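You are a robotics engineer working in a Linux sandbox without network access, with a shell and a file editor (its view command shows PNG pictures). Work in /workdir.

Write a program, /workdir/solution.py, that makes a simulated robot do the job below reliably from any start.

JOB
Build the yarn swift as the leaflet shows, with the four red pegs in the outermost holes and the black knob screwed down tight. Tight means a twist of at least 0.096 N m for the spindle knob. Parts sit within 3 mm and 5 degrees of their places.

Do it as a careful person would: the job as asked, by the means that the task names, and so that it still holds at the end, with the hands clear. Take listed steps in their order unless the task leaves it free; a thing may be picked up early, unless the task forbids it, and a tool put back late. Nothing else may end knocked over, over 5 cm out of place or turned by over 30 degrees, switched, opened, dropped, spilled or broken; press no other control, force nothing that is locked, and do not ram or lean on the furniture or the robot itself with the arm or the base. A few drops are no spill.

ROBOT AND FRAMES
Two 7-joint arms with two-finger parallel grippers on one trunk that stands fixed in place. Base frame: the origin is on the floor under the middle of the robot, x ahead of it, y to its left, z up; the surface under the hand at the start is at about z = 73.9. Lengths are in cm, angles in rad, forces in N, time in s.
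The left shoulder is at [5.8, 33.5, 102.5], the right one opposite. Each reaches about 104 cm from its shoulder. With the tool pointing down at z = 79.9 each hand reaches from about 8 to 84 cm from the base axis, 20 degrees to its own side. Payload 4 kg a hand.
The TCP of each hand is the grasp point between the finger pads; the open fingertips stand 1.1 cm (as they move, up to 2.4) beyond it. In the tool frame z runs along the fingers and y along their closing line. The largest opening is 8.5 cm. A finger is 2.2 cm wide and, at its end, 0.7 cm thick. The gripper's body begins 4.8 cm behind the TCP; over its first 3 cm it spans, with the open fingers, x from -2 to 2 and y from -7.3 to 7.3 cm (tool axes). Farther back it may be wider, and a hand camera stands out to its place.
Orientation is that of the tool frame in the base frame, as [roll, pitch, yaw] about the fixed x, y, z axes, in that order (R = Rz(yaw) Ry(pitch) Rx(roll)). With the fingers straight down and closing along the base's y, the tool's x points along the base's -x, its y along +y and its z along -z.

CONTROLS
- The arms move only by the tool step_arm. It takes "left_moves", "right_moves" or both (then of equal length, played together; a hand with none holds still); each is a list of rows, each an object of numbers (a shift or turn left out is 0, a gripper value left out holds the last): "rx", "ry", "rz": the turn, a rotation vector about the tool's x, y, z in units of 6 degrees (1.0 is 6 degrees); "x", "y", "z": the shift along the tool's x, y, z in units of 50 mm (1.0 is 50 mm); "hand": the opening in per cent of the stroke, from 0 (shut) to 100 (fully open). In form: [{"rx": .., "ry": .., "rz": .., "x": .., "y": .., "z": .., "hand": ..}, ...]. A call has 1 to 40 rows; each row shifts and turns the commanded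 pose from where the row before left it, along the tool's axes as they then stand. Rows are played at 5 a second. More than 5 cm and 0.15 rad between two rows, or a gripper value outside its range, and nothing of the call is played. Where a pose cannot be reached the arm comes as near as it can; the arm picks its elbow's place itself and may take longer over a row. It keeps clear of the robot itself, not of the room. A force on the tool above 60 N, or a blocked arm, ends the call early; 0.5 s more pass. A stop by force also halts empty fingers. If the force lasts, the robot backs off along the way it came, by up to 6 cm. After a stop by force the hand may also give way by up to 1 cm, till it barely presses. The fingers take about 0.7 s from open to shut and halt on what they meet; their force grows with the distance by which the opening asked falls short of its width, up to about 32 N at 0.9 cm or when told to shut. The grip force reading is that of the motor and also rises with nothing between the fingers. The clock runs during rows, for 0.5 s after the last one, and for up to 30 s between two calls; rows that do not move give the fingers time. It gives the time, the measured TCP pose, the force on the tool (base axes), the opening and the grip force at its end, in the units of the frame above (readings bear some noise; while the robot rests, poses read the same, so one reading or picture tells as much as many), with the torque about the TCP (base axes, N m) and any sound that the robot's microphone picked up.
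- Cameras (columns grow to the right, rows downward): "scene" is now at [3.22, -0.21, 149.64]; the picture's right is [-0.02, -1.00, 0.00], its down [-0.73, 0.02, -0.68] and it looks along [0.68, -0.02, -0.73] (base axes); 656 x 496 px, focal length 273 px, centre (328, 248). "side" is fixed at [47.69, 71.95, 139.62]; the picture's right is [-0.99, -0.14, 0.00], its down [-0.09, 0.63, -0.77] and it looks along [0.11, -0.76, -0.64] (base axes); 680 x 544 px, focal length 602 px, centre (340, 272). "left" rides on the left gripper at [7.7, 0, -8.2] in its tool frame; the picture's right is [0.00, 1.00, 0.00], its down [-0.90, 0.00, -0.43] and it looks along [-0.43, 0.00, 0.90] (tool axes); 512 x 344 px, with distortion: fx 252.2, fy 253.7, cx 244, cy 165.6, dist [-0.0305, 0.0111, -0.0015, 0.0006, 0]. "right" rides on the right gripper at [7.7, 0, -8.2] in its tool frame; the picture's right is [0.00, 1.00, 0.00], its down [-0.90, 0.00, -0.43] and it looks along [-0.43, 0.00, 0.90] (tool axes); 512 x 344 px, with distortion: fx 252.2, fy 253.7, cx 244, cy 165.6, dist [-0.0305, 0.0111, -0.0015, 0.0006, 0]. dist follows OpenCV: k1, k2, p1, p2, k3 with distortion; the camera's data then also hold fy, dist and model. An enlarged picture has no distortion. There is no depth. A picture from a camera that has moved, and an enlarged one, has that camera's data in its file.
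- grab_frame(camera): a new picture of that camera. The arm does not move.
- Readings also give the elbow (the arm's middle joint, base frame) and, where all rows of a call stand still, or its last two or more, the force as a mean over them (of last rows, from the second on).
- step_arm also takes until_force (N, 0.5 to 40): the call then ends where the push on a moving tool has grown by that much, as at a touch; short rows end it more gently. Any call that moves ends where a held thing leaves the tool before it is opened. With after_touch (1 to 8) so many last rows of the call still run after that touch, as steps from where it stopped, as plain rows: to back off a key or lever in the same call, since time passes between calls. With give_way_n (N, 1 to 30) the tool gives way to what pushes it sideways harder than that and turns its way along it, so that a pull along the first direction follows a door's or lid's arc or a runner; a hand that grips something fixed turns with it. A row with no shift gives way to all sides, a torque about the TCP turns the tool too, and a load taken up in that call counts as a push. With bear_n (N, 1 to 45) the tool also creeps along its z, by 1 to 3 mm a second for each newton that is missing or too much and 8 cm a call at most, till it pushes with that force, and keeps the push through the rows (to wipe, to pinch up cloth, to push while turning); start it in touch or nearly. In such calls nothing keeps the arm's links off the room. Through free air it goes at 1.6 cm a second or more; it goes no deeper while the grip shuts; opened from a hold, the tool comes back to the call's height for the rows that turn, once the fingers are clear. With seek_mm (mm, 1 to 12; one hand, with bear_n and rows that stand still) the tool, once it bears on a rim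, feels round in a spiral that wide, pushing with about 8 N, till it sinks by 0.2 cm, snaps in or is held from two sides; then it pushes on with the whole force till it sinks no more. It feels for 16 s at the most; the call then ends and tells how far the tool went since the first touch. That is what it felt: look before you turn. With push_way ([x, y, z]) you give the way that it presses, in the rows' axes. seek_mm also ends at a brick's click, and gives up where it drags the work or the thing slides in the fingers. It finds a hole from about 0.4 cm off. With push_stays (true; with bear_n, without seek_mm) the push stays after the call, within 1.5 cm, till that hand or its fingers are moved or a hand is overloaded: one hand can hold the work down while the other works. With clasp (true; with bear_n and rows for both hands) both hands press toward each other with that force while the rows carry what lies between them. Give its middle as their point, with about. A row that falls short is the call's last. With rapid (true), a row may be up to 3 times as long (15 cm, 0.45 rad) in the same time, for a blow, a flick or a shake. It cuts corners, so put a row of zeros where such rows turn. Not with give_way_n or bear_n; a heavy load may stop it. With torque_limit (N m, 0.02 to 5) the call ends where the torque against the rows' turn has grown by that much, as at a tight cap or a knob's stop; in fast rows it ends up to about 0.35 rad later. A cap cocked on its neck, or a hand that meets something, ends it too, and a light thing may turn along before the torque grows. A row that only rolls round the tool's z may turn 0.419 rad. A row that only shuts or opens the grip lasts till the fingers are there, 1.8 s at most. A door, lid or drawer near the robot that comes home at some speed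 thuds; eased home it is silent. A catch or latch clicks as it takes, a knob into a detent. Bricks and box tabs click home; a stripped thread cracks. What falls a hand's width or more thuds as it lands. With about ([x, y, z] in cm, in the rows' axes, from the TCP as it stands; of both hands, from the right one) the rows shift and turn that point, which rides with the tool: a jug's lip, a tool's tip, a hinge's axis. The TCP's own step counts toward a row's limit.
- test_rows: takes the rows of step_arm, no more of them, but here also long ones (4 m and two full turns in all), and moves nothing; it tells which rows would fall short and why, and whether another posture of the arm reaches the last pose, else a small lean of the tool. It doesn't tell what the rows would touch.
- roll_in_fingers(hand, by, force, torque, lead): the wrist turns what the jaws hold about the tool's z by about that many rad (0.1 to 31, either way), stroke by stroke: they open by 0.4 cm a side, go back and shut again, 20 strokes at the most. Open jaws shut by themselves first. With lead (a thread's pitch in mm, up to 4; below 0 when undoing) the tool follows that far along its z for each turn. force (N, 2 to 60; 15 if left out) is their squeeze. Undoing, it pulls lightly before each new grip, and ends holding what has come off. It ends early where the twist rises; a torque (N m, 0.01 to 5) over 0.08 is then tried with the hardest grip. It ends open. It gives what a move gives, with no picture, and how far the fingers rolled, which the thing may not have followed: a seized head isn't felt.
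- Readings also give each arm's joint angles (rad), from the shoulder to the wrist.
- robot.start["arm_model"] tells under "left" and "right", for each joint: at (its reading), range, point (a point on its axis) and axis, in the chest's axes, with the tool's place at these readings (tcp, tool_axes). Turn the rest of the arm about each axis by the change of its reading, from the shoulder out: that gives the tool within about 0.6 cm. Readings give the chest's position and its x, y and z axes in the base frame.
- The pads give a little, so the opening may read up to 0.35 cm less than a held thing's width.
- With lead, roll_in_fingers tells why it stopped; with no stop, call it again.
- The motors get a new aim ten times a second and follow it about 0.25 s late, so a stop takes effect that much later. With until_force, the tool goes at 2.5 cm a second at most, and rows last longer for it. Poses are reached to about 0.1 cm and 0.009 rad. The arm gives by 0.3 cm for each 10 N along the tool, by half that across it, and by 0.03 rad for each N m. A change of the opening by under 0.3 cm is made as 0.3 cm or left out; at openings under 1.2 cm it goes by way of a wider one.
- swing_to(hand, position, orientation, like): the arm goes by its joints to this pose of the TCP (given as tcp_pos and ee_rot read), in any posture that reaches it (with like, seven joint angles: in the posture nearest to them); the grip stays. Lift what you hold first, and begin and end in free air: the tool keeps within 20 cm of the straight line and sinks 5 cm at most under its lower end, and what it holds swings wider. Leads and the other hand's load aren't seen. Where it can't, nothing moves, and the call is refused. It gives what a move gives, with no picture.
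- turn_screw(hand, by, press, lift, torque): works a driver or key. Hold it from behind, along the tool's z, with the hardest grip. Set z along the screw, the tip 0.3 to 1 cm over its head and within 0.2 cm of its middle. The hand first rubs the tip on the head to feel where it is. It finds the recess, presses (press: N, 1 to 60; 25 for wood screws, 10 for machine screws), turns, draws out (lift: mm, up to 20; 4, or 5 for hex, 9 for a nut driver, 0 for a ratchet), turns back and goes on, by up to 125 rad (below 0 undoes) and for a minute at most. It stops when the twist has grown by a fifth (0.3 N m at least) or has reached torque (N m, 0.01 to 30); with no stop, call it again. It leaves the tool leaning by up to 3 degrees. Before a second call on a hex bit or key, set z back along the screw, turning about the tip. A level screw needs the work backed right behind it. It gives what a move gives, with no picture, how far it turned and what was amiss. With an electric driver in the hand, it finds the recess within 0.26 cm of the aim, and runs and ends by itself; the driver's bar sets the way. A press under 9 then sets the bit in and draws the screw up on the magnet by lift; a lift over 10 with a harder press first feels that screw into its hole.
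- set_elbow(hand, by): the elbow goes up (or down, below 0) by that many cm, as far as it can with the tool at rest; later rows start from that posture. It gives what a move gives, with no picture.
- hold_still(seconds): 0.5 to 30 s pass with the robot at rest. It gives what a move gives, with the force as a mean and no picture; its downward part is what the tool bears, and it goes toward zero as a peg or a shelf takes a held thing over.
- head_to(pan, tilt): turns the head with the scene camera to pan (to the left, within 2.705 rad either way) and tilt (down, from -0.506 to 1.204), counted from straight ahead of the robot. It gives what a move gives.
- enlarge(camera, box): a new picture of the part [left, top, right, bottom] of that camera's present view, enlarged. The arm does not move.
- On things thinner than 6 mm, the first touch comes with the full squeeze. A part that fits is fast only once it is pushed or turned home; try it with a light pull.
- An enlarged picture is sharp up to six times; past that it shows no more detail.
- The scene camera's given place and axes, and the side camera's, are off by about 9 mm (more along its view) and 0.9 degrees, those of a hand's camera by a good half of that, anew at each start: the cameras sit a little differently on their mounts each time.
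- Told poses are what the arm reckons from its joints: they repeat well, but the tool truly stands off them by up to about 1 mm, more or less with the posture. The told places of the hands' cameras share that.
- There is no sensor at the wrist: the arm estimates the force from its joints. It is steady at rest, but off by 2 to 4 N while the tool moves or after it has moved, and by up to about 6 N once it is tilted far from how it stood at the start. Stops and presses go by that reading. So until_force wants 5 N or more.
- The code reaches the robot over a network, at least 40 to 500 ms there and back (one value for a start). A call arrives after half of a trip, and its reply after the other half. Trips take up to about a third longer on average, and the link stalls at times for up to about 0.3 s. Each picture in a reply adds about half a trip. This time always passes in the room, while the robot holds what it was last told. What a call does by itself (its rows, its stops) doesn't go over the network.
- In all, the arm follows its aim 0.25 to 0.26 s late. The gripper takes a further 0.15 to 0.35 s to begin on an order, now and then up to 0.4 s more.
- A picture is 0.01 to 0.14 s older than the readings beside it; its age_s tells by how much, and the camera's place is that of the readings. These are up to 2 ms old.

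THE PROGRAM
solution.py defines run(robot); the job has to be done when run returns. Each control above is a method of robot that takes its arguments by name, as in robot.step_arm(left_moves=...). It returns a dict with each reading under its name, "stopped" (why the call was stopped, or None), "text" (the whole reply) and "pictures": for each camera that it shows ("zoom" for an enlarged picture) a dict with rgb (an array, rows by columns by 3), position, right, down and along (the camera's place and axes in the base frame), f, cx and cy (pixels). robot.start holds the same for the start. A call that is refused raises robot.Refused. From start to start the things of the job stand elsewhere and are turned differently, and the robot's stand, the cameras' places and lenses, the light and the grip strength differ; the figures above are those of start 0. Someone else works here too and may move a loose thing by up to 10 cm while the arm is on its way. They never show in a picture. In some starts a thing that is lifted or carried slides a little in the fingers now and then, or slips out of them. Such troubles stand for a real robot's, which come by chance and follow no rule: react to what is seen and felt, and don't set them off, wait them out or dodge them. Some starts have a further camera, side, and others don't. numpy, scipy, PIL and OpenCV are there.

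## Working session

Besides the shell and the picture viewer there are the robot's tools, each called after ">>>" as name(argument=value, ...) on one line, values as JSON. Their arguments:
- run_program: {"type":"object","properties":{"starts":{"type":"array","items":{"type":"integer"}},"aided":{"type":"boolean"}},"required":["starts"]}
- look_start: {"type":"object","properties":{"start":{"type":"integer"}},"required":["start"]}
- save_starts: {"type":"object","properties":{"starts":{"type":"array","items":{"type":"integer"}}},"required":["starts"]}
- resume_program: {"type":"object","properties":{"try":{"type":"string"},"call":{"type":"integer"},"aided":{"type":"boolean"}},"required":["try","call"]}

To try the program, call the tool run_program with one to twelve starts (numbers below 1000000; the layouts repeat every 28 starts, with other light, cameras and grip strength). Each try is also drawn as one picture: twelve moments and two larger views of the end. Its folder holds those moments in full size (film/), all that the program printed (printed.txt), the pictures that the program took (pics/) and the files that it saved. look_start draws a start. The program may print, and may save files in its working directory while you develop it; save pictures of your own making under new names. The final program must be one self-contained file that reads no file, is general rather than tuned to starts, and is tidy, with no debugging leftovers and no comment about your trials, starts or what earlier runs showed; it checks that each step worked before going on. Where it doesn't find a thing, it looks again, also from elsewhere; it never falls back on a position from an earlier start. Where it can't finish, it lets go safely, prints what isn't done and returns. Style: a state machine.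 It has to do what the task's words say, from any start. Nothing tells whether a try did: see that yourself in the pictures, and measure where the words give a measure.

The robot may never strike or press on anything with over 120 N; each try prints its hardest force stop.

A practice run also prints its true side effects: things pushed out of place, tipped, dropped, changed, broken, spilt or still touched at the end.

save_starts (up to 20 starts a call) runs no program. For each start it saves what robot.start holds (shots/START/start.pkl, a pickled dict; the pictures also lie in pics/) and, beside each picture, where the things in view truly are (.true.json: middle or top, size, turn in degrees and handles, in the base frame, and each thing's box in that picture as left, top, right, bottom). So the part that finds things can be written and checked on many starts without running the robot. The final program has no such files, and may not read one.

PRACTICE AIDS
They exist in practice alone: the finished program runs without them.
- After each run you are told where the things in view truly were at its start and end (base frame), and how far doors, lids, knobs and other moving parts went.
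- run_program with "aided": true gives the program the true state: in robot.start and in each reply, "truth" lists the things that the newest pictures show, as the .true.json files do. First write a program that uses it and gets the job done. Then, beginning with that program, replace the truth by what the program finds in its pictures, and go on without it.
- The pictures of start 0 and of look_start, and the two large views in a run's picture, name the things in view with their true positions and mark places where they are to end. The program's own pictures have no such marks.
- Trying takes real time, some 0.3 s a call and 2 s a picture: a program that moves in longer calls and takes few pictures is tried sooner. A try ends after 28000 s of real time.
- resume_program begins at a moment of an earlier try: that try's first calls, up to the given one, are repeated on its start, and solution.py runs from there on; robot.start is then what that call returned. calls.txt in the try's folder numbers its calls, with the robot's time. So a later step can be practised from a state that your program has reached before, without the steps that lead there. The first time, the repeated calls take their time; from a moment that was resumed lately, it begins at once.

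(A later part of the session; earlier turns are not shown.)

```bash
cd /workdir && cat src/g_plan.py src/h_scene.py src/i_route.py src/j_watch.py
```

```text
# ---------------------------------------------------------------- planning

LEANS = np.array([0, -8, -15, -22, -28, -34]) * DEG
WIDE_LEANS = np.arange(-60, 41, 5) * DEG  # for a part that has fallen over


def may_lean(lean):
    return WIDE_LEANS[0] - 3 * DEG < lean < WIDE_LEANS[-1] + 3 * DEG


def opening_for(part):
    return GRIPS[part.kind][1] * part.scale + 1.5


class Planner:
    """Chooses how an arm takes a part and how it sets it down, among obstacles."""

    def __init__(self, obstacles, part, slide=0.0):
        self.obstacles, self.part, self.slide = obstacles, part, slide
        self.hand = gripper_skin(opening_for(part))

    def strain(self, arm, stance, coming_from):
        """The cost of a stance; infinite where it is out of reach or the open hand has no room."""
        if not (may_lean(stance.lean) and arm.reaches(stance)):
            return np.inf
        room = self.obstacles.room(carried(stance.tool, self.hand))
        easy_lean = -15 * DEG if self.part.kind == "peg" else 0
        return np.inf if room < 0.05 else (
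            ((stance.lean - easy_lean) / (20 * DEG)) ** 2 + 3 * max(0, 1.2 - room) ** 2
            + ((stance.heading - arm.inward(stance.place)) / (90 * DEG)) ** 2
            + 0.5 * min(abs(stance.heading - coming_from), 0.5) + 2 * (arm.bend(stance) < arm.LEAST_BEND))

    def grasp(self, arm, heading, lean, goal):
        """The stance that takes the part with the fingertips clear of the ground here and at the goal."""
        part, axes = self.part, tool_axes(heading, lean)
        height, width, bite = np.array(GRIPS[part.kind]) * part.scale
        if isinstance(part, Bar):  # an overturned one leaves the usual grip to the hand that takes it over
            side = np.sign(part.pose[:3, 0] @ level(heading)) * (-1 if part.overturned else 1)
            point = carried(part.pose, (side * (BAR_GRIP + self.slide), 0, height))
        else:
            point = carried(part.pose, (0, 0, height + self.slide))
        pads = point + np.outer((-0.5, 0.5), axes[:, 1]) * opening_for(part)
        depth = point[2] - max(part.shape[:, 2].min(), *self.obstacles.tray.floor(pads)) - 0.2
        last_lean = lean + part.tipped(heading) * goal.upright
        if depth < 0.1 + 0.45 * abs(np.sin(2 * lean)) or not may_lean(last_lean):
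            return None
        bite = min(bite, (depth - PAD * abs(np.sin(lean))) / np.cos(lean))
        if goal.upright:
            bite = min(bite, (height - 0.2 - PAD * abs(np.sin(last_lean))) / np.cos(last_lean))
        return arm.standing(point + axes[:, 2] * (bite - fingertip(width)), heading, lean)

    @staticmethod
    def placing(arm, load, goal, heading):
        """The stance near this heading in which the load comes to stand as the goal does."""
        def held(lean):
            return load.at(pose(axes=tool_axes(heading, lean)) @ load.pose)

        lean = nearest(held(0).tipped(heading) - goal.tipped(heading), 0)
        if isinstance(load, Bar):
            heading += nearest(goal.heading - held(lean).heading, 0, np.pi)
            return arm.standing(goal.middle - tool_axes(heading, lean) @ load.middle, heading, lean)
        return arm.standing(goal.place - tool_axes(heading, lean) @ load.place, heading, lean)

    def placings(self, arm, load, goal, coming_from):
        """The possible placings with their costs, the best first."""
        stances = (self.placing(arm, load, goal, heading) for heading in goal.headings())
        costs = ((self.strain(arm, stance, coming_from), stance) for stance in stances)
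        return cheapest(entry for entry in costs if entry[0] < np.inf)

    def transfers(self, arms, goal):
        """The possible ways to bring the part to the goal, as (cost, arm, grasp, placing), the best first."""
        found = []
        for arm, lean in itertools.product(arms, LEANS if self.part.axis[2] > 0.9 else WIDE_LEANS):
            grasps = filter(None, (self.grasp(arm, heading, lean, goal) for heading in self.part.headings()))
            costs = [(self.strain(arm, grasp, arm.stance.heading), grasp) for grasp in grasps]
            for cost, grasp in cheapest(costs)[:2]:
                if cost < np.inf:
                    load = self.part.at(seen_from(grasp.tool, self.part.pose))
                    cost += 0.5 * (length(arm.stance.place - grasp.place) > 20)
                    cost += 3 * (arm.sign * load.axis[1] < -0.7)  # a bar's holes had best face the other hand
                    found += [(cost + more, arm, grasp, placing)
                              for more, placing in self.placings(arm, load, goal, grasp.heading)[:1]]
        return cheapest(found)


def lookouts(arm, point, across, tray, things):
    """Stances from which the arm's camera sees a point from low down, best at right angles to `across`."""
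    lean, slope = 25 * DEG, 0.32
    obstacles, hand, sights = Obstacles(tray, things), gripper_skin(WIDE_OPEN), point + ring(1.5, 1.0, 12)
    found = []
    for heading, distance in itertools.product(np.arange(36) * 10 * DEG, range(36, 72, 7)):
        eye = point + distance * (slope * UP - level(heading))
        stance = arm.standing(eye - tool_axes(heading, lean) @ arm.mount[:3, 3], heading, lean)
        on_own_side = arm.sign * (eye - point)[1] > 8
        if on_own_side and arm.reaches(stance, 0) and obstacles.room(carried(stance.tool, hand)) > 3.5:
            hidden = np.any([thing.hides(eye, sights) for thing in things], axis=0).mean()
            found.append((4 * np.cos(heading - across) ** 2 + distance / 20 + 10 * hidden, stance))
    return [stance for _, stance in cheapest(found)]


def free_spots(obstacles, radius, cell):
    """Places on the mat with this much room round them."""
    spots = obstacles.tray.grid(-radius, cell).reshape(-1, 3)
    return spots[obstacles.beside(spots).min(1) > radius]


def best_cross(arms, tray, spot, scale, things):
    """The cost and heading of the best way for the pale arm to lie on a spindle at this spot."""
    loose = [thing for thing in things if thing.kind not in ("foot", "collar", "pale")]
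    beside_pale = Obstacles(tray, loose).beside
    beside_dark = Obstacles(tray, [thing for thing in loose if thing.kind != "dark"]).beside
    pegs = np.array([thing.place for thing in things if thing.kind == "peg"])
    pegger = min(arms, key=lambda arm: arm.span(pegs).sum())
    costs = {}
    for heading in np.arange(0, np.pi, 5 * DEG):
        ways = level(heading), level(heading + np.pi / 2)
        ends = np.array([[spot - way * scale * BAR_LENGTH / 2, spot + way * scale * BAR_LENGTH / 2] for way in ways])
        gaps = np.array([beside(line(*pair, 1.0)).min() for beside, pair in zip((beside_pale, beside_dark), ends)])
        holes = spot + (ends.reshape(4, 3) - spot) * 2 * HOLE_PLACES[-1] / BAR_LENGTH
        costs[heading] = (25 * np.sum(np.maximum(0, 5.5 - gaps) ** 2) + 1000 * (gaps.min() < 2.2)
                          + np.sum(np.maximum(0, pegger.span(holes) - 72) ** 2)
                          + np.sum(np.maximum(0, -tray.margin(holes)) ** 2))
    return min(zip(costs.values(), costs))


def best_spot(arms, tray, foot, things):
    """Where the foot should stand, so that every part can be brought there and the knob screwed from above."""
    def cost(spot):
        if min(arm.span(spot) for arm in arms) > 67:
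            return np.inf
        spans = [min(max(arm.span(spot), arm.span(thing.place)) for arm in arms)
                 for thing in things if thing.kind in ("collar", "knob", "dark")]
        moving = length((spot - foot.place)[:2])
        return (best_cross(arms, tray, spot, foot.scale, things)[0] + np.sum(np.maximum(0, np.array(spans) - 72) ** 2)
                + (moving > 0) * (250 + 5 * moving))

    spots = free_spots(Obstacles(tray, things), FOOT_RADIUS * foot.scale + 1.2, 1.5)
    return min([foot.place] * bool(foot.upright) + list(spots), key=cost, default=foot.place)


# ---------------------------------------------------------------- the swift

class Seat(NamedTuple):
    """Where a part goes: on which part, where in that part's frame, and how far in from the first touch."""
    base: str
    place: tuple
    depth: float

    def mouth(self, base):
        return base.world(self.place + UP * self.depth)


def on_spindle(height, recess=0.0):
    return Seat("foot", (0, 0, height), SPINDLE_TOP - recess - height)


def in_hole(bar, side):
    return Seat(bar, (side * HOLE_PLACES[-1], 0, BAR_HEIGHT - TENON), TENON)


SEATS = {  # in the leaflet's order
    "collar": on_spindle(FOOT_HEIGHT),
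    "pale": on_spindle(FOOT_HEIGHT + COLLAR_HEIGHT),
    "dark": on_spindle(FOOT_HEIGHT + COLLAR_HEIGHT, BAR_HEIGHT / 2),
    "knob": on_spindle(SPINDLE_TOP - 0.5),
    "peg 1": in_hole("dark", -1), "peg 2": in_hole("dark", 1),
    "peg 3": in_hole("pale", -1), "peg 4": in_hole("pale", 1),
}
THREAD_PITCH, THREAD_LENGTH = 0.125, 0.78


def kind_of(name):
    return name.split()[0]


class Scene:
    """What is known of the kit: where the loose parts were last seen, and what is put together."""

    def __init__(self, tray, scale=1.0, bars=()):
        self.tray, self.scale = tray, scale
        self.loose = {bar.kind: Bar(bar.kind, bar.pose, scale) for bar in bars}
        self.seated, self.tight, self.cross_heading = [], False, 0.0
        self.dark_tip = 0.0  # a single peg may weigh its end of the dark arm down
        self.block = None
        self.doubted = []  # places at which a close look found nothing

    def missing(self):
        return [name for name in ("foot", *self.waiting()) if name not in self.loose]

    def waiting(self):
        return [name for name in SEATS if name not in self.seated]

    def forget(self, name):
        self.loose.pop(name, None)
        self.seated = [other for other in self.seated if other != name]

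    def note_seated(self, name):
        self.forget(name)
        self.seated.append(name)

    def note_block(self):
        """Places the block by the pegs that stand in it."""
        places = [part.place for part in self.loose.values() if part.kind == "peg" and part.upright]
        if len(places) > 2:
            places = carried(np.linalg.inv(self.tray.pose), places) * (1, 1, 0)
            self.block = Block("block", self.tray.pose @ pose((places.min(0) + places.max(0)) / 2), self.scale)

    def note_tray(self, tray):
        """Follows the tray, with all that is on it, if it has been shifted."""
        shift, turned = tray.pose @ np.linalg.inv(self.tray.pose), tray.heading - self.tray.heading
        if length(tray.centre - self.tray.centre) + abs(turned) * TRAY_HALF[1] > 1:
            self.block = self.block and self.block.at(shift @ self.block.pose)
            self.loose = {name: part.at(shift @ part.pose) for name, part in self.loose.items()}
            self.tray, self.cross_heading = tray, self.cross_heading + turned

    def doubt(self, part):
        """How much speaks against a thing that seems to be seen like this."""
        looked_in_vain = any(length((part.middle - place)[:2]) < 3 for place in self.doubted)
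        return 0.06 * (not part.upright) + 0.01 * max(0, -self.tray.margin(part.middle)) + 0.12 * looked_in_vain

    def part(self, name):
        return self.on_seat(name) if name in self.seated else self.loose[name]

    def on_seat(self, name):
        seat, axes = SEATS[name], turn(UP * self.cross_heading)
        base = self.part(seat.base)
        place = base.world(seat.place - UP * THREAD_LENGTH * (name == "knob" and self.tight))
        if name == "dark":
            axes = axes @ turn(UP * np.pi / 2) @ turn([0, self.dark_tip, 0])
        return new_part(kind_of(name), pose(place, base.pose[:3, :3] if isinstance(base, Bar) else axes), self.scale)

    def goal(self, name):
        """A part as it is to be held on its seat: level, even if that is tipped."""
        part = self.on_seat(name)
        return part.at(pose(part.place, turn(UP * bearing(part.pose[:3, 0]))))

    def after(self, turned=0.0, **moved):
        """The scene as it will be once the cross is turned or loose parts are moved."""
        twin = copy.copy(self)
        twin.cross_heading, twin.loose = self.cross_heading + turned, {**self.loose, **moved}
        return twin

    def with_cross(self, hub, heading):
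        """The scene with the pale arm lying this way and, if that is elsewhere, the swift standing under this hub."""
        foot = self.loose["foot"]
        shift = (hub - foot.place) * (1, 1, 0)
        return self.after(nearest(heading - self.cross_heading, 0, np.pi),
                          foot=foot.moved(shift * (length(shift) > 0.5)))

    def things(self, *but):
        names = [*self.loose, *(self.seated if "foot" in self.loose else ())]
        return [self.part(name) for name in names if name not in but] + [self.block] * bool(self.block)

    def obstacles(self, *but):
        return Obstacles(self.tray, self.things(*but))

    def spots(self, name, near):
        """The part as it might rest on free places of the mat, the nearest places first."""
        part, obstacles = new_part(kind_of(name), pose(), self.scale), self.obstacles(name)
        headings = {"peg": (0, 45, 90, 135), "pale": (90, 82, 98), "dark": (90, 82, 98)}.get(part.kind, (0,))
        count = 1 if part.kind in ("foot", "pale", "dark") else None
        ways = [way for heading in headings for way in attitudes(part.kind, self.tray.heading + heading * DEG)[:count]]
        ways = list({axes.tobytes(): (axes, height) for axes, height in ways}.values())
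        places = free_spots(obstacles, *((2.5, 1.5) if isinstance(part, Bar) else (4.5, 3.0)))
        for place, (axes, height) in itertools.product(sorted(places, key=lambda place: length(place - near)), ways):
            spot = part.at(pose(place + (UP * height - axes[:, 2] * part.height / 2) * self.scale, axes))
            if obstacles.beside(spot.shape).min() > 1 and self.tray.margin(spot.shape).min() > 0.5:
                yield spot


# ---------------------------------------------------------------- getting a part to its seat

class Push(NamedTuple):
    """A stroke of the shut fingertips against a part, with the scene as it is at each point of their path."""
    name: str
    path: list
    scenes: list

    def stroke(self, arms):
        """The best arm and stances for it, or None."""
        hand, found = gripper_skin(0), []
        obstacles = [self.scenes[0].obstacles()] + [scene.obstacles(self.name) for scene in self.scenes[1:]]
        for arm, quarter, lean in itertools.product(arms, range(4), WIDE_LEANS[::3]):
            inward = arm.inward(self.path[0])
            heading = nearest(bearing(self.path[-1] - self.path[0]) + quarter * np.pi / 2, inward)
            to_tcp = UP * PAD * abs(np.sin(lean)) - tool_axes(heading, lean)[:, 2] * fingertip(0)
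            stances = [Stance(point + to_tcp, heading, lean) for point in self.path]
            if all(map(arm.reaches, stances)):
                room = min(things.room(carried(stance.tool, hand)) for things, stance in zip(obstacles, stances))
                found += [(2 * lean ** 2 + 0.1 * abs(heading - inward) - min(room, 1), arm, stances)] * bool(room > 0)
        return next(((arm, stances) for _, arm, stances in cheapest(found)[:3]
                     if arm.can_pass(stances[0], stances[-1])), None)


def cross_turns(scene):
    """Pushes against the pale arm that turn the cross without its meeting anything."""
    hub = scene.part("pale").place
    in_the_way = Obstacles(scene.tray, [part for part in scene.things("foot", *scene.seated)
                                        if part.shape[:, 2].max() > hub[2] - 0.3])
    cross = np.vstack([scene.part(name).shape for name in ("pale", "dark") if name in scene.seated]) - hub
    for sense, side, size in itertools.product((-1, 1), (0, np.pi), range(15, 121, 15)):
        angles = sense * np.arange(-10, size + 1, 5) * DEG
        if all(in_the_way.room(hub + cross @ turn(-UP * angle)) > 0.7 for angle in angles[3:]):
            beside_arm = scene.cross_heading + side + angles - sense * 17 * DEG
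            yield Push("pale", [hub + 0.4 * UP + 10 * level(heading) for heading in beside_arm],
                       [scene.after(angle * (angle * sense > 0)) for angle in angles])


def shoves(scene, name):
    """Pushes that slide a small part away from whatever it lies against."""
    part, others = scene.loose[name], scene.obstacles(name, *scene.seated)
    for heading, aside in itertools.product(bearing(part.axis) + np.arange(12) * 30 * DEG, (0, -0.9, 0.9)):
        way, stretches = level(heading), np.arange(-1.0, 6)
        behind = part.middle + way * (((part.shape - part.middle) @ way).min() - 1.2) + np.cross(UP, way) * aside
        path = behind + np.outer(stretches, way)
        path[:, 2] = max(part.shape[:, 2].min(), scene.tray.floor(path[:, None] + ring(1.5, 0, 8)).max()) + 0.25
        parts = [part.moved(way * max(stretch, 0)) for stretch in stretches]
        gaps = [(moved.shape[:, 2] - others.ground(moved.shape)).min() for moved in parts]
        if min(gaps) > min(gaps[0], 0) - 0.1 and gaps[-1] > -0.2:
            yield Push(name, list(path), [scene.after(**{name: moved}) for moved in parts])


class Route:
    """The ways in which a loose part can get to a goal: at once, by a stopover on the mat, or after a push."""

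    def __init__(self, arms, scene, name, goal=None):
        self.arms, self.scene, self.name = arms, scene, name
        self.part, self.goal, self.obstacles = scene.loose[name], goal or scene.goal(name), scene.obstacles(name)
        self.cross = Obstacles(scene.tray, [scene.part(name) for name in ("pale", "dark") if name in scene.seated])

    def transfers(self, part, goal):
        if (self.cross.ground(part.shape, 0.8) > part.shape[:, 2].max() + 0.5).any():
            return []
        found = (Planner(self.obstacles, part, slide).transfers(self.arms, goal)
                 for slide in (0, *SLIDES.get(part.kind, ()) * (part is self.part)))
        return next(filter(None, found), [])

    def cost(self):
        return min((way[0] for way in self.transfers(self.part, self.goal)), default=100 + self.crowding())

    def crowding(self):
        return np.sum(np.maximum(0, 8 - self.obstacles.beside(self.part.middle[None])) ** 2)

    def way(self, part=None, goal=None, skip=0):
        """The best arm and grasp for one carry, leaving `skip` of them till last, or None."""
        transfers = self.transfers(part or self.part, goal or self.goal)
        for _, arm, grasp, placing in (transfers[skip:] + transfers[:skip])[:8]:
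            if arm.can_pass(grasp.shifted(UP * 7), grasp, placing.shifted(UP * 6), placing):
                return arm, grasp
        return None

    def stopover(self, tries=400):
        """A place and attitude on the mat by way of which two carries do it, or None."""
        spots = (spot for spot in self.scene.spots(self.name, (self.part.place + self.goal.place) / 2)
                 if -0.3 < spot.axis[2] < self.part.axis[2] + 1.3)
        return next((spot for spot in itertools.islice(spots, tries if self.way(goal=self.part) else 0)
                     if self.transfers(spot, self.goal) and self.way(goal=spot) and self.way(part=spot)), None)

    def push(self, attempt):
        """A push that opens a way, or failing that a different one each attempt, with its arm and stances."""
        lying_peg = self.part.kind == "peg" and self.part.axis[2] < 0.9
        pushes = [*(cross_turns(self.scene) if "pale" in self.scene.seated else ()),
                  *(shoves(self.scene, self.name) if self.part.kind in ("collar", "knob") or lying_peg else ())]
        routes = [Route(self.arms, push.scenes[-1], self.name) for push in pushes]
        ranked = cheapest((route.crowding() + 0.3 * len(push.path) + 30 * (push.name == self.name), push, route)
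                          for push, route in zip(pushes, routes))
        possible = []
        for _, push, route in ranked:
            stroke = push.stroke(self.arms)
            if stroke and (route.way() or len(possible) < 8 and route.stopover(40)):
                return push, *stroke
            possible += [(push, *stroke)] if stroke else []
        if not possible:
            raise Setback(f"there is no way to bring the {self.name} to its seat")
        possible = [entry for entry in possible if entry[0].name == self.name] or possible
        return possible[attempt % len(possible)]


# ---------------------------------------------------------------- watching a part go in

class Watcher:
    """The free hand's camera, standing to one side, where it sees how high the arm's load is over its seat."""

    def __init__(self, camera, arm, scene, name):
        self.camera, self.arm, self.seat, self.bias = camera, arm, SEATS[name], np.zeros(3)
        self.base, self.others = scene.part(self.seat.base), scene.things(name, self.seat.base)
        self.on_base = seen_from(self.base.pose, scene.on_seat(name).pose)
        views = [self.look(self.base.shape), self.look(around(self.mouth, 4))]
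        tilt = np.array([1, 2, 1.5] if isinstance(self.base, Bar) else [0.3, 0.3, 0]) * DEG
        self.base = sure(fit(self.base, views, [0.4] * 3, tilt, self.base.pose[:3, :3],
                             hidden_by=[arm.held if arm.load else scene.on_seat(name)]))
        self.outward = self.base.pose[:3, 0] * self.seat.place[0] * self.base.scale
        self.level = self.mouth[2] - self.outward[2] * (self.outward[2] > 0.12)  # a peg may tip the other end up

    @property
    def mouth(self):
        return self.seat.mouth(self.base)

    @property
    def axis(self):
        """The way that the seat points: up, or a little inward on the raised end of a bar."""
        return UP + self.outward * min(self.pressed + 0.1, 0) / HOLE_PLACES[-1] ** 2

    @property
    def aside(self):
        """The level way from the load's lower end to the seat's axis."""
        return (self.mouth - self.axis * max(self.entered, 0) - self.arm.held.place) * (1, 1, 0)

    @property
    def entered(self):
        return self.mouth[2] - self.arm.held.place[2]

    @property
    def pressed(self):
        """How far the mouth lies under its height on a level base."""
        return self.level + self.bias[2] - self.mouth[2]

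    def look(self, points):
        view = self.camera.look(points - self.bias)
        view.told = pose(self.bias) @ view.told
        view.hidden_by = view.hidden_by + self.arm.camera.hidden_by + self.others
        return view

    def agree_on(self, base):
        """From now on sees the seat just where another camera has measured it."""
        shift = self.seat.mouth(base) - self.mouth
        self.base, self.bias = self.base.moved(shift), self.bias + shift

    def follow(self):
        """Measures a base that may tip anew, and the load as far as it is in sight."""
        arm, base = self.arm, self.base
        own_eye, view, held = arm.camera.look().eye, self.look(around(self.mouth + 2 * UP, 3.5)), arm.held
        if isinstance(base, Bar):
            self.base = sure(likeliest(fit(base, [view], [0.03] * 3, np.array([0.3, 0.7, 0.2]) * play * DEG,
                                           base.pose[:3, :3], hidden_by=[held], tries=play) for play in (1, 3)))
        own_sight = tool_axes(arm.stance.heading, -tipping(own_eye - held.middle, arm.stance.heading))
        free = self.entered < 0.5
        seen = fit(held, [view], (0.12, 0.02, 0.3 if free else 0.01), np.array([0.3, 3, 0.3]) * DEG, own_sight,
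                   hidden_by=[self.base], tries=int(free))
        arm.held = seen if seen.quality > SURE else held

    def height_of(self, part):
        """How far over its seat a part that was let go is seen to stand; infinite if it is not there."""
        goal = part.at(self.base.pose @ self.on_base)
        tilt = np.array([1, 1, 1.5]) * DEG * isinstance(part, Bar) + np.array([1, 1, 0]) * DEG * (part.kind == "peg")
        seen = fit(goal, [self.look(goal.close_up)], (0.08, 0.08, 0.5), tilt, about=goal.place,
                   hidden_by=[self.base.moved(-0.35 * UP)])
        miss = seen.place - goal.place
        return miss[2] if seen.quality > seen.likely and length(miss[:2]) < 0.4 else np.inf
```

```bash
cd /workdir && sed -n 1,300p src/k_job.py
```

```text
# ---------------------------------------------------------------- the job

MAT_HEIGHT = 74.5  # a first guess, until the hand cameras have measured it
KNOB_TORQUE = 0.15  # N m
HEADROOM = 19  # at this height over the mat a hand is clear of all parts
MOST_ENTRIES, MOST_STEPS, MOST_SETBACKS = 6, 50, 25


class State(enum.Enum):
    CALIBRATE, SURVEY, CHOOSE, FETCH, LINE_UP, INSERT, SEAT, VERIFY, TIGHTEN, END = range(10)
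    DETOUR, PUSH, TURN_OVER, SET_DOWN, RECOVER = range(10, 15)


class Builder:
    """The state machine: each state is the method of its name, which returns the next state."""

    def __init__(self, robot):
        self.robot, self.head = robot, Camera(robot, "scene")
        self.arms = [Arm(robot, "left"), Arm(robot, "right")]
        self.scene, self.calibrated = Scene(None), False
        self.arm, self.name = self.arms[0], "foot"  # the hand at work and its part
        self.spot = None  # that part's goal on the mat, if it is not to go on its seat yet
        self.unchecked, self.checked = set(), set()  # seats that need a close look, and that have just had one
        self.fetches, self.entries = 0, 0  # tries at bringing that part, and at getting it into its seat
        self.watcher, self.steps, self.setbacks = None, 0, 0

    def run(self):
        state = State.CALIBRATE
        while state is not State.END and self.setbacks <= MOST_SETBACKS and self.steps <= MOST_STEPS:
            try:
                state = getattr(self, state.name.lower())()
            except (Setback, self.robot.Refused) as trouble:
                print(f"{state.name.lower()}: {trouble}")
                state, self.setbacks = State.RECOVER, self.setbacks + 1
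        self.stand_down()
        undone = [f"seating the {name}" for name in self.scene.waiting()]
        undone += [] if self.scene.tight else ["tightening the knob"]
        print("Not done: " + ", ".join(undone) if undone else "The yarn swift is built.")

    # ------------------------------------------------------------ states

    def calibrate(self):
        """Measures the cameras' errors, the kit's scale and the mat's height on the two arms of the kit."""
        self.rest()
        self.robot.head_to(pan=0.0, tilt=0.85)
        self.head.error = np.eye(4)
        whole = self.head.look()
        self.scene = Scene(Tray(whole, MAT_HEIGHT))
        rough = [bar.at(pose(whole.on_plane(whole.project(bar.place), MAT_HEIGHT), turn(UP * bar.heading)))
                 for bar in self.bars_from_afar(whole)]
        bars = [self.calibrate_arm(arm, bar) for arm, bar in zip(self.arms, rough)]
        scale, height = np.mean([(bar.scale, bar.place[2]) for bar in bars], axis=0)
        self.scene.scale = scale
        self.rest()
        whole = self.head.look()
        calibrate_head(whole, self.bars_from_afar(whole), bars)
        self.scene, self.calibrated = Scene(Tray(whole, height), scale, bars), True
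        return State.SURVEY

    def survey(self):
        """With the hands clear, looks whether all is as it was left, and searches for what is missing."""
        self.rest()
        whole = self.head.look()
        with contextlib.suppress(Setback):  # a tray that is partly hidden is taken to be where it was
            self.scene.note_tray(Tray(whole, self.scene.tray.centre[2]))
        if "pale" in self.scene.seated:
            self.find_cross(whole)
        else:
            self.confirm("foot")
            self.look_for(["foot"], self.head, whole)
        scene, tray = self.scene, self.scene.tray
        for name in SEATS:
            if name not in self.unchecked | self.checked:
                self.confirm(name)
        if self.unchecked and "foot" in scene.loose:
            self.arm, self.name, self.spot = self.arms[self.setbacks % 2], min(self.unchecked), None
            return State.VERIFY
        self.look_for(scene.missing(), self.head, whole)
        across, swing = tray.half[1] * level(tray.heading + np.pi / 2), (0, 50, -50, 100, -100)[self.setbacks % 5]
        for arm, side in itertools.product(self.arms, (0.15, 0.75)):
            if scene.missing() and self.aim(arm, tray.centre + arm.sign * side * across, swing * DEG, -25 * DEG, 38):
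                self.look_for(scene.missing(), arm.camera, arm.camera.look())
        self.rest()
        if scene.missing():
            raise Setback("not found: " + ", ".join(scene.missing()))
        if not scene.block:
            scene.note_block()
        return State.CHOOSE

    def choose(self):
        """Settles the next step, in the leaflet's order."""
        scene, foot, self.spot = self.scene, self.scene.loose["foot"], None
        self.steps, self.checked = self.steps + 1, set()
        if not scene.seated:
            spot = best_spot(self.arms, scene.tray, foot, scene.things("foot"))
            if length(spot - foot.place) > 1 or not foot.upright:
                self.name, self.spot = "foot", foot.at(pose(spot))
                return State.FETCH
        if "knob" in scene.seated and not scene.tight:
            self.name = "knob"
            return State.TIGHTEN
        if not scene.waiting():
            return State.END
        self.name = scene.waiting()[0]
        if self.name == "pale":
            scene.cross_heading = best_cross(self.arms, scene.tray, foot.place, scene.scale, scene.things())[1]
        if kind_of(self.name) == "peg":
            self.pair_peg_and_hole()
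        return State.FETCH if self.route().way() else State.DETOUR

    def detour(self):
        """Looks closely at a part that no hand can take straight to its seat, and settles how to get it there."""
        middle = self.scene.loose[self.name].middle
        self.arm = self.nearest_arm(middle)
        if self.aim(self.arm, middle, 0, -20 * DEG, 28):
            self.sight()
        self.rest()
        if self.route().way():
            return State.FETCH
        self.spot = self.route().stopover()
        return State.FETCH if self.spot else State.PUSH

    def push(self):
        """Makes room round a part that no hand can take: turns the cross, or slides the part away."""
        push, self.arm, stances = self.route().push(self.steps)
        self.arm.grip(0)
        self.travel(self.arm, stances[0].shifted(UP * 4))
        self.reach_for(stances[0])
        self.scene = push.scenes[-1]
        self.arm.move(*stances, stances[-2], step=0.35, touch=12)
        self.travel(self.arm, self.arm.stance.shifted(UP * 7))
        return State.SURVEY

    def fetch(self):
        """Goes over the part, looks until it is seen to keep still, and takes it."""
        self.fetches, self.entries = self.fetches + 1, 0
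        for _ in range(6):
            before = self.scene.loose[self.name]
            self.arm, grasp = self.best_grasp()
            self.arm.grip(opening_for(before))
            self.travel(self.arm, grasp.shifted(UP * 7))
            part = self.sight()
            turned = min(nearest(part.headings() - grasp.heading, 0), key=abs)
            if length(part.middle - before.middle) < 0.3 and abs(turned) < 0.2 and part.axis @ before.axis > 0.98:
                break
        else:
            raise Setback(f"the {self.name} does not keep still")
        arm = self.arm
        place = part.middle + turn(UP * turned) @ (grasp.place - before.middle)
        self.reach_for(Stance(place, grasp.heading + turned, grasp.lean))
        if isinstance(part, Bar):  # a grip would not tell that an arm was moved along its length
            sure(fit(part, [arm.camera.look()], [0.2] * 3, [DEG] * 3, hidden_by=self.scene.things(self.name)))
        arm.take(part)
        self.scene.forget(self.name)
        arm.check_load()
        return State.TURN_OVER if part.overturned else State.SET_DOWN if self.spot else State.LINE_UP

    def turn_over(self):
        """Passes an overturned arm of the kit to the other hand, which takes it from another side."""
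        giver, taker, self.spot = self.arm, self.free_arm(), None
        meeting = np.array([60.0, 0.0, self.scene.tray.centre[2] + HEADROOM])
        self.travel(giver, giver.stance.at_least(meeting[2] - 6))
        self.travel(giver, Stance(meeting, np.pi, giver.stance.lean))
        self.measure_load()
        along, bank = giver.held.pose[:3, 0], giver.sign * (45 if abs(giver.load.axis[1]) > 0.7 else 90) * DEG
        spin = turn(-AHEAD * bank) @ turn(np.cross(along, AHEAD * np.sign(along[0])))
        giver.move(Stance.of(pose(meeting, spin @ giver.tool[:3, :3]), np.pi))
        grasp = Stance(giver.held.middle - AHEAD * BAR_GRIP, np.pi, 0.0, bank)
        grasp = grasp.advanced(GRIPS[self.name][2] - fingertip(BAR_WIDTH))
        taker.grip(opening_for(giver.load) + 1)
        taker.move(grasp.advanced(-14), step=4.0)
        taker.move(grasp, step=0.5, touch=12)
        taker.take(giver.held)
        self.arm, other = (taker, giver) if taker.holds() else (giver, taker)
        other.load = None
        other.grip(opening_for(self.arm.load))
        other.move(other.stance.advanced(-14))
        self.rest(but=self.arm)
        self.arm.move(Stance(meeting, np.pi - self.arm.sign * np.pi / 2, 0.0))
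        self.arm.held = sure(settle(self.arm.held, [self.head.look(self.arm.held.shape)], 0.3, self.arm.camera.hidden_by))
        if self.arm.held.overturned:
            raise Setback(f"the {self.name} arm is not yet right side up")
        return State.LINE_UP

    def set_down(self):
        """Carries the load to its spot on the mat and lets go."""
        self.travel(self.arm, self.best_placing())
        with contextlib.suppress(Setback):  # a load that is not seen clearly is set down as it was reckoned
            self.measure_load()
        stance = self.best_placing()
        self.travel(self.arm, stance)
        self.arm.move(stance, step=0.3, touch=8)
        self.let_go()
        self.sight()
        self.fetches = 0
        return State.SURVEY

    def line_up(self):
        """Carries the load to its seat and, seen from above and from the side, holds it just over the mouth."""
        self.entries += 1
        if self.entries > MOST_ENTRIES:
            raise Setback(f"the {self.name} does not go in")
        arm, stance = self.arm, self.best_placing()
        over = stance.shifted(UP * (SEATS[self.name].depth + 1.2))
        self.travel(arm, self.clear_of_hole(over) if arm.load.kind == "peg" else over)
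        self.watcher = watcher = self.post_watcher()
        watcher.agree_on(self.measure(watcher.base))
        for gap in (1.2, 0.35):
            goal = self.goal()
            stance = Planner.placing(arm, arm.load, goal.moved(watcher.mouth - goal.place), stance.heading)
            arm.move(stance.at_least(arm.stance.place[2]), stance.shifted(UP * gap), step=0.7)
            watcher.follow()
        if arm.load.kind == "peg":
            arm.align(watcher.axis)
            watcher.follow()
        other_aim = 0.06 * level(self.entries * np.pi / 2) * (self.entries > 2)
        for _ in range(10):
            if arm.trim(watcher.aside + other_aim):
                watcher.follow()
        return State.INSERT

    def insert(self):
        """Lowers the load a millimetre at a time until it is seen to go in; from a rim it backs off."""
        watcher = self.watcher
        lowered, step = watcher.entered, 0.1
        while step > 0 or lowered > -0.3:
            self.arm.nudge(-UP * step)
            watcher.follow()
            lowered += step
            if watcher.entered > 0.3:
                return State.SEAT
            if watcher.pressed > 0.06 or lowered - watcher.entered > 0.3:
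                step = -0.2
        return State.LINE_UP

    def seat(self):
        """Sets the load home and lets go."""
        depth = SEATS[self.name].depth * self.scene.scale
        if self.arm.load.kind != "peg":
            self.slide_down_spindle(depth)
        elif not self.sink_peg(depth):
            return State.LINE_UP
        self.unchecked.add(self.name)
        self.let_go()
        self.fetches = 0
        return State.VERIFY

    def verify(self):
        """Looks closely whether a part sits on its seat."""
        scene, name, goal = self.scene, self.name, self.goal()
        height = self.post_watcher().height_of(goal)
        self.unchecked.remove(name)
        if height < np.inf:
            self.checked.add(name)
            scene.forget(name)
            scene.loose[name] = goal.moved(UP * height)
        elif goal.kind == "peg":
            scene.forget(name)
        if height > 0.25:
            raise Setback(f"the {name} is not seated")
        scene.note_seated(name)
        return State.SURVEY

    def tighten(self):
        """Screws the knob down until the twist rises, and looks whether it went down."""
        scene = self.scene
        self.arm = arm = self.nearest_arm(self.goal().place)

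        def grasp():
            return self.planner(self.goal()).grasp(arm, arm.inward(self.goal().place), 0, self.goal())

        self.rest(but=arm)
        arm.grip(opening_for(self.goal()))
        self.travel(arm, grasp().shifted(UP * 5))
        scene.loose["foot"] = sure(settle(scene.loose["foot"], [arm.camera.look()], 0.4, scene.things("foot"), 0.1))
        self.reach_for(grasp())
        for _ in range(5):
            stopped = arm.read(self.robot.roll_in_fingers(hand=arm.side, by=31, force=15, torque=KNOB_TORQUE,
                                                          lead=10 * THREAD_PITCH))["stopped"]
            if stopped:
                break
        self.travel(arm, grasp().shifted(UP * 8))
        height = self.post_watcher().height_of(self.goal())
        if not height < 0.25:
            scene.forget("knob")
        if not (height < -THREAD_LENGTH / 2 and "twist" in (stopped or "")):
            raise Setback("the knob is not tight")
        scene.tight = True
        return State.SURVEY

    def recover(self):
        """After a setback: sets a load down, or notes its loss, and begins anew from what is seen."""
        arm = self.arm
        arm.wait(1.5)
        self.rest(but=arm)
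        if arm.load and not self.spot:
            if arm.holds():
                self.spot = next(filter(self.placings, self.scene.spots(self.name, arm.held.place)), None)
```

```bash
cd /workdir && sed -n 301,900p src/k_job.py
```

```text
                if self.spot:
                    return State.SET_DOWN
            elif length((arm.held.place - self.goal().place)[:2]) < 1.5:
                self.unchecked.add(self.name)
        if arm.load:
            self.put_down()
            if self.name not in self.unchecked:
                self.scene.forget(self.name)
        return State.SURVEY if self.calibrated else State.CALIBRATE

    def stand_down(self):
        """Sets down whatever is still held and takes the hands clear."""
        try:
            if self.arm.load:
                self.put_down()
            self.rest()
        except (Setback, self.robot.Refused) as trouble:
            print(f"The hands may not be clear: {trouble}")

    # ------------------------------------------------------------ choosing

    def goal(self):
        """The part at work, posed where it is to go."""
        return self.spot or self.scene.goal(self.name)

    def free_arm(self):
        return self.arms[self.arm is self.arms[0]]

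    def nearest_arm(self, point):
        return min(self.arms, key=lambda arm: arm.span(point))

    def planner(self, part):
        return Planner(self.scene.obstacles(self.name), part)

    def route(self):
        return Route(self.arms, self.scene, self.name, self.spot)

    def placings(self, goal):
        return self.planner(goal).placings(self.arm, self.arm.load, goal, self.arm.stance.heading)

    def best_grasp(self):
        """The best way to take the part; another one each time once that has failed twice."""
        way = self.route().way(skip=3 * max(0, self.fetches - 2) % 10)
        if not way:
            raise Setback(f"no hand can take the {self.name} where it is to go")
        self.rest(but=way[0])
        return way

    def best_placing(self):
        for _, stance in self.placings(self.goal())[:8]:
            if self.arm.can_pass(stance.shifted(UP * 6), stance):
                return stance
        raise Setback(f"the hand cannot set the {self.name} down")

    def clear_of_hole(self, over):
        """A stance beyond the hole, in which the peg does not hide it from the hand's camera."""
        arm, rim = self.arm, self.goal().world(ring(1.1, TENON, 12))
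        for ahead in np.arange(1.5 + 6 * abs(over.lean), 14):
            stance = over.shifted(1.3 * UP + ahead * level(over.heading))
            if not arm.load.hides(arm.mount[:3, 3], carried(np.linalg.inv(stance.tool), rim)).any():
                break
        return stance

    def pair_peg_and_hole(self):
        """Takes the farther hole of an arm first, so that no peg is reached over, and the easiest peg for it."""
        scene, loose, waiting = self.scene, self.scene.loose, self.scene.waiting()
        arm = self.nearest_arm(loose[self.name].place)
        holes = [name for name in waiting if SEATS[name].base == SEATS[self.name].base]
        self.name = max(holes, key=lambda name: arm.span(scene.on_seat(name).place))
        peg = min(waiting, key=lambda name: Route(self.arms, scene, name, self.goal()).cost())
        loose[self.name], loose[peg] = loose[peg], loose[self.name]

    # ------------------------------------------------------------ moving

    def travel(self, arm, goal):
        """Goes up, across and down, no higher than things on the way require; stays clear above the goal."""
        hand = np.vstack([gripper_skin(arm.opening)] + ([arm.load.shape] if arm.load else []))
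        margin, obstacles = 1.2 if isinstance(arm.load, Turned) else 2.2, self.scene.obstacles()

        def clear_height(stance):
            rise = obstacles.rise(carried(stance.tool, hand), margin)
            return stance.place[2] + rise if rise else 0

        height = max(map(clear_height, [arm.stance, *arm.stance.way_to(goal, 1.5, 0.07)]))
        if arm.load and height > arm.stance.place[2]:
            arm.move(arm.stance.at_least(min(height, arm.stance.place[2] + 2)), step=0.15)
        legs = arm.raised(arm.stance, height), arm.raised(goal, height), goal.at_least(clear_height(goal))
        for stance, touch in zip(legs, (None, None, 12 if arm.load else None)):
            if length(np.subtract(stance.tool, arm.tool)).max() > 0.1:
                arm.move(stance, step=2.5 if arm.load else 4.0, touch=touch)

    def reach_for(self, grasp):
        arm = self.arm
        arm.move(grasp.at_least(arm.stance.place[2] - 1), grasp, step=0.5, touch=12)
        if length(arm.stance.place - grasp.place) > 0.5:
            raise Setback(f"the hand met something above the {self.name}")

    def slide_down_spindle(self, depth):
        """Goes down, and a little to each side where the load catches on the end of the thread."""
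        arm = self.arm
        home = arm.stance.shifted(UP * (self.watcher.entered - depth))
        for attempt in range(12):
            there = home.shifted(0.1 * level(attempt * 135 * DEG) * (attempt > 0))
            arm.move(there.at_least(arm.stance.place[2] - 0.1), there, step=0.5, touch=8 + attempt)
            if arm.stance.place[2] - home.place[2] < (0.12 if attempt < 3 else 0.3):
                return
        raise Setback(f"the {self.name} sticks on the spindle")

    def sink_peg(self, depth):
        """Lowers a peg in line with its hole till it just bears on the level arm; False if it does not get there."""
        watcher = self.watcher
        for attempt in range(35):
            gap, pressed = depth - watcher.entered, watcher.pressed
            if pressed > -0.1 and gap < (0.1 + 0.008 * attempt if pressed > 0.04 else -0.1):
                return True
            if watcher.entered < 0.1:
                break
            step = -0.1 if pressed > 0.15 else 0.2 if gap - pressed > 0.25 else 0.1
            aside = watcher.aside * (pressed > 0.04 or length(watcher.aside) > 0.06) / 2
            self.arm.align(watcher.axis, aside - UP * step)
            watcher.follow()
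        return False

    def put_down(self):
        """Lowers the load, if it is still there, onto whatever is under it, and lets go."""
        arm = self.arm
        if arm.holds():
            drop = (arm.held.shape[:, 2] - self.scene.obstacles().ground(arm.held.shape)).min()
            arm.play(arm.rows([arm.stance.shifted(-UP * max(drop, 0))], 0.5, 0.13), touch=8)
        self.let_go()

    def let_go(self):
        """Opens the fingers gently and rises off the part."""
        arm = self.arm
        self.scene.loose[self.name], arm.load = arm.held, None
        arm.grip(*(opening_for(self.scene.loose[self.name]) - np.array([1.8, 1.45, 1.1, 0.4])))
        self.travel(arm, arm.stance.shifted(UP * 8))

    def rest(self, but=None):
        mat = self.scene.tray.centre[2] if self.scene.tray else MAT_HEIGHT
        for arm in self.arms:
            if arm is not but and length(arm.stance.place - arm.rest.place) > 3:
                arm.retire(mat + HEADROOM)

    def aim(self, arm, point, swing, lean, distance):
        """Points the hand's camera at a point from well above all parts; False if the arm cannot."""
        heading, height = arm.inward(point) + swing, self.scene.tray.centre[2] + (HEADROOM if self.calibrated else 13)
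        stances = (arm.standing(point - tool_axes(heading, lean) @ carried(arm.mount, UP * distance), heading, lean)
                   .at_least(height) for lean in np.arange(lean, 1, 2 * DEG))
        stance = next((stance for stance in stances if arm.bend(stance) > arm.LEAST_BEND), None)
        self.rest(but=arm)
        if not (stance and arm.reaches(stance, 0) and arm.can_pass(stance)):
            return False
        arm.move(stance, step=4.0)
        return True

    def post_watcher(self):
        """Sends the free hand to where it sees the seat from the side, across the line of the other's sight."""
        arm, seat, scene = self.arm, SEATS[self.name], self.scene
        free, mouth = self.free_arm(), seat.mouth(scene.part(seat.base))
        stances = lookouts(free, mouth, arm.stance.heading, scene.tray, scene.things(self.name))
        stance = next(filter(free.can_pass, stances[:12]), None)
        if not stance:
            raise Setback(f"the {free.side} hand finds no place to watch from")
        free.grip(WIDE_OPEN)
        self.travel(free, stance)
        return Watcher(free.camera, arm, scene, self.name)

    # ------------------------------------------------------------ looking

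    def bars_from_afar(self, whole):
        """The two bars as they fit the uncalibrated head's pictures, from left to right."""
        bars = []
        for kind in ("pale", "dark"):
            for middle, heading in patches(kind, whole, self.scene.tray, [], 3):
                bar = Bar(kind, pose(middle - UP * PATCHES[kind][2], turn(UP * heading)), self.scene.scale)
                view = self.head.look(bar.shape)
                bar = fit_whole_bar(bar, view, (0.7, 0.7, 2.5), view.frame[:3, :3])
                if bar.quality > SURE:
                    bars.append(bar)
                    break
            else:
                raise Setback(f"the {kind} arm is not in sight")
        return sorted(bars, key=lambda bar: -bar.place[1])

    def calibrate_arm(self, arm, rough):
        """Looks at a bar from several sides, which gives the camera's error and the bar's place and scale."""
        arm.camera.error = np.eye(4)
        self.aim(arm, rough.middle, nearest(rough.heading + np.pi / 2 - arm.inward(rough.middle), 0, np.pi),
                 -20 * DEG, 38)
        view = arm.camera.look()
        first = sure(fit_whole_bar(rough, view, (0.8, 1.5, 1.3), rough.pose[:3, :3]))
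        seen = [Edges(first, view, ()).match(0.06)]
        bar = first = first.at(pose(first.place, turn(UP * first.heading)))
        end = min(Bar.holes[[1, 4]], key=lambda hole: abs(arm.span(bar.world(hole)) - 45))
        for point, swing, lean in ((end, 0, -35), (end, -100, 0), (end, 0, 12), (end, 100, 0), (end * 0, 0, -15)):
            if self.aim(arm, bar.world(point), swing * DEG, lean * DEG, 23):
                view = arm.camera.look(around(bar.world(point), 5))
                sighting = fit(bar, [view], (0.8, 0.8, 1), np.array([0.7, 0.7, 1.5]) * DEG, about=bar.world(point))
                if sighting.quality > SURE:
                    seen.append(Edges(sighting, view, ()).match(0.06))
                    bar = calibrate_hand(arm.camera, seen, first)
        if len(seen) < 5 or bar.quality < 0.7:
            raise Setback(f"the {arm.side} camera's views of the {bar.kind} arm do not agree")
        return bar

    def confirm(self, name):
        """Looks with the head whether a loose part is still there, or whether a peg stands in its hole."""
        scene = self.scene
        if name in scene.loose or kind_of(name) == "peg" and scene.tight:
            part, others = scene.loose.get(name) or scene.on_seat(name), scene.things(name)
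            view = self.head.look(part.shape)
            seen = settle(part, [view], 0.5, others, 0.2 if name in scene.loose else 0.5)
            if seen.quality < SURE:
                if name in scene.seated:
                    self.unchecked.add(name)
                elif view.shows(part.shape, others).mean() > 0.4:
                    scene.forget(name)
            elif name not in scene.loose:
                scene.note_seated(name)
            elif length(seen.middle - part.middle) > 0.6:
                scene.loose[name] = scene.tray.surfaced(seen, view.eye)

    def find_cross(self, whole):
        """Looks with the head where the swift stands, how its arms have turned, and whether the dark one is tipped."""
        hub = self.scene.part("pale").place

        def sighting(scene, name, shift, tilt):
            bar, view = scene.part(name), self.head.look(scene.part("pale").world(ring(BAR_LENGTH / 2, BAR_HEIGHT)))
            return fit(bar, [view], (shift, shift / 2, 0.25), np.array(tilt) * DEG, bar.pose[:3, :3],
                       hidden_by=scene.things(name))

        def guesses():
            yield hub, self.scene.cross_heading, 0.5
            for spot, heading in patches("pale", whole, self.scene.tray, [], 3):
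                yield hub, heading, 0.5
                yield whole.on_plane(whole.project(spot), hub[2] + BAR_HEIGHT), heading, 2.0

        pale = sure(likeliest(sighting(self.scene.with_cross(place, heading), "pale", shift, (0.5, 1, 3))
                              for place, heading, shift in guesses()))
        self.scene = self.scene.with_cross(pale.place, pale.heading)
        if self.scene.tight:
            dark = sighting(self.scene, "dark", 0.4, (0.3, 2.5, 1))
            self.scene.dark_tip = -np.arcsin(dark.pose[2, 0]) if dark.quality > SURE else self.scene.dark_tip

    def look_for(self, names, camera, whole):
        scene = self.scene
        for name in names:
            if name in scene.missing():
                part = search(camera, whole, kind_of(name), scene)
                scene.loose.update({name: part} if part else {})

    def sight(self):
        """Measures the part at work from where the hand stands, and follows it if it was moved."""
        scene, camera = self.scene, self.arm.camera
        part = scene.loose.pop(self.name)
        views = [camera.look(), camera.look(part.close_up)]
        seen = settle(part, views, 0.6, scene.things(), 0.5)
        if seen.quality < SURE:
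            hidden = views[0].shows(part.world(part.focus), scene.things()).mean() < 0.4
            seen = part if hidden else search(camera, views[0], part.kind, scene)
        if not seen:
            scene.doubted.append(part.middle)
            raise Setback(f"the {self.name} is not where it was")
        scene.loose[self.name] = scene.tray.surfaced(seen, views[0].eye)
        return scene.loose[self.name]

    def measure_load(self):
        """Measures how the load sits in the fingers; returns the views."""
        arm, held = self.arm, self.arm.held
        views = [arm.camera.look(), arm.camera.look(held.world(held.focus))]
        tipped = 1 if held.kind in ("collar", "knob") else 4
        arm.held = sure(likeliest(fit(held, views, (0.25 * play, 0.1, 0.3 * play),
                                      np.array([0.5, tipped * play, 0.7]) * DEG, arm.tool[:3, :3], arm.stance.place,
                                      self.scene.things()) for play in (1, 3)))
        return views

    def measure(self, base):
        """Measures the load and, in the same pictures, the base that it is to go on; returns the base."""
        seat = SEATS[self.name]
        views = [*self.measure_load(), self.arm.camera.look(around(seat.mouth(base), 2))]
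        tilt = np.array([0.3, 0.3, 1]) * DEG * isinstance(base, Bar)
        return sure(fit(base, views, (0.4, 0.4, 0.15), tilt, about=seat.mouth(base),
                        hidden_by=[self.arm.held, *self.scene.things(seat.base)]))


def run(robot):
    Builder(robot).run()
```

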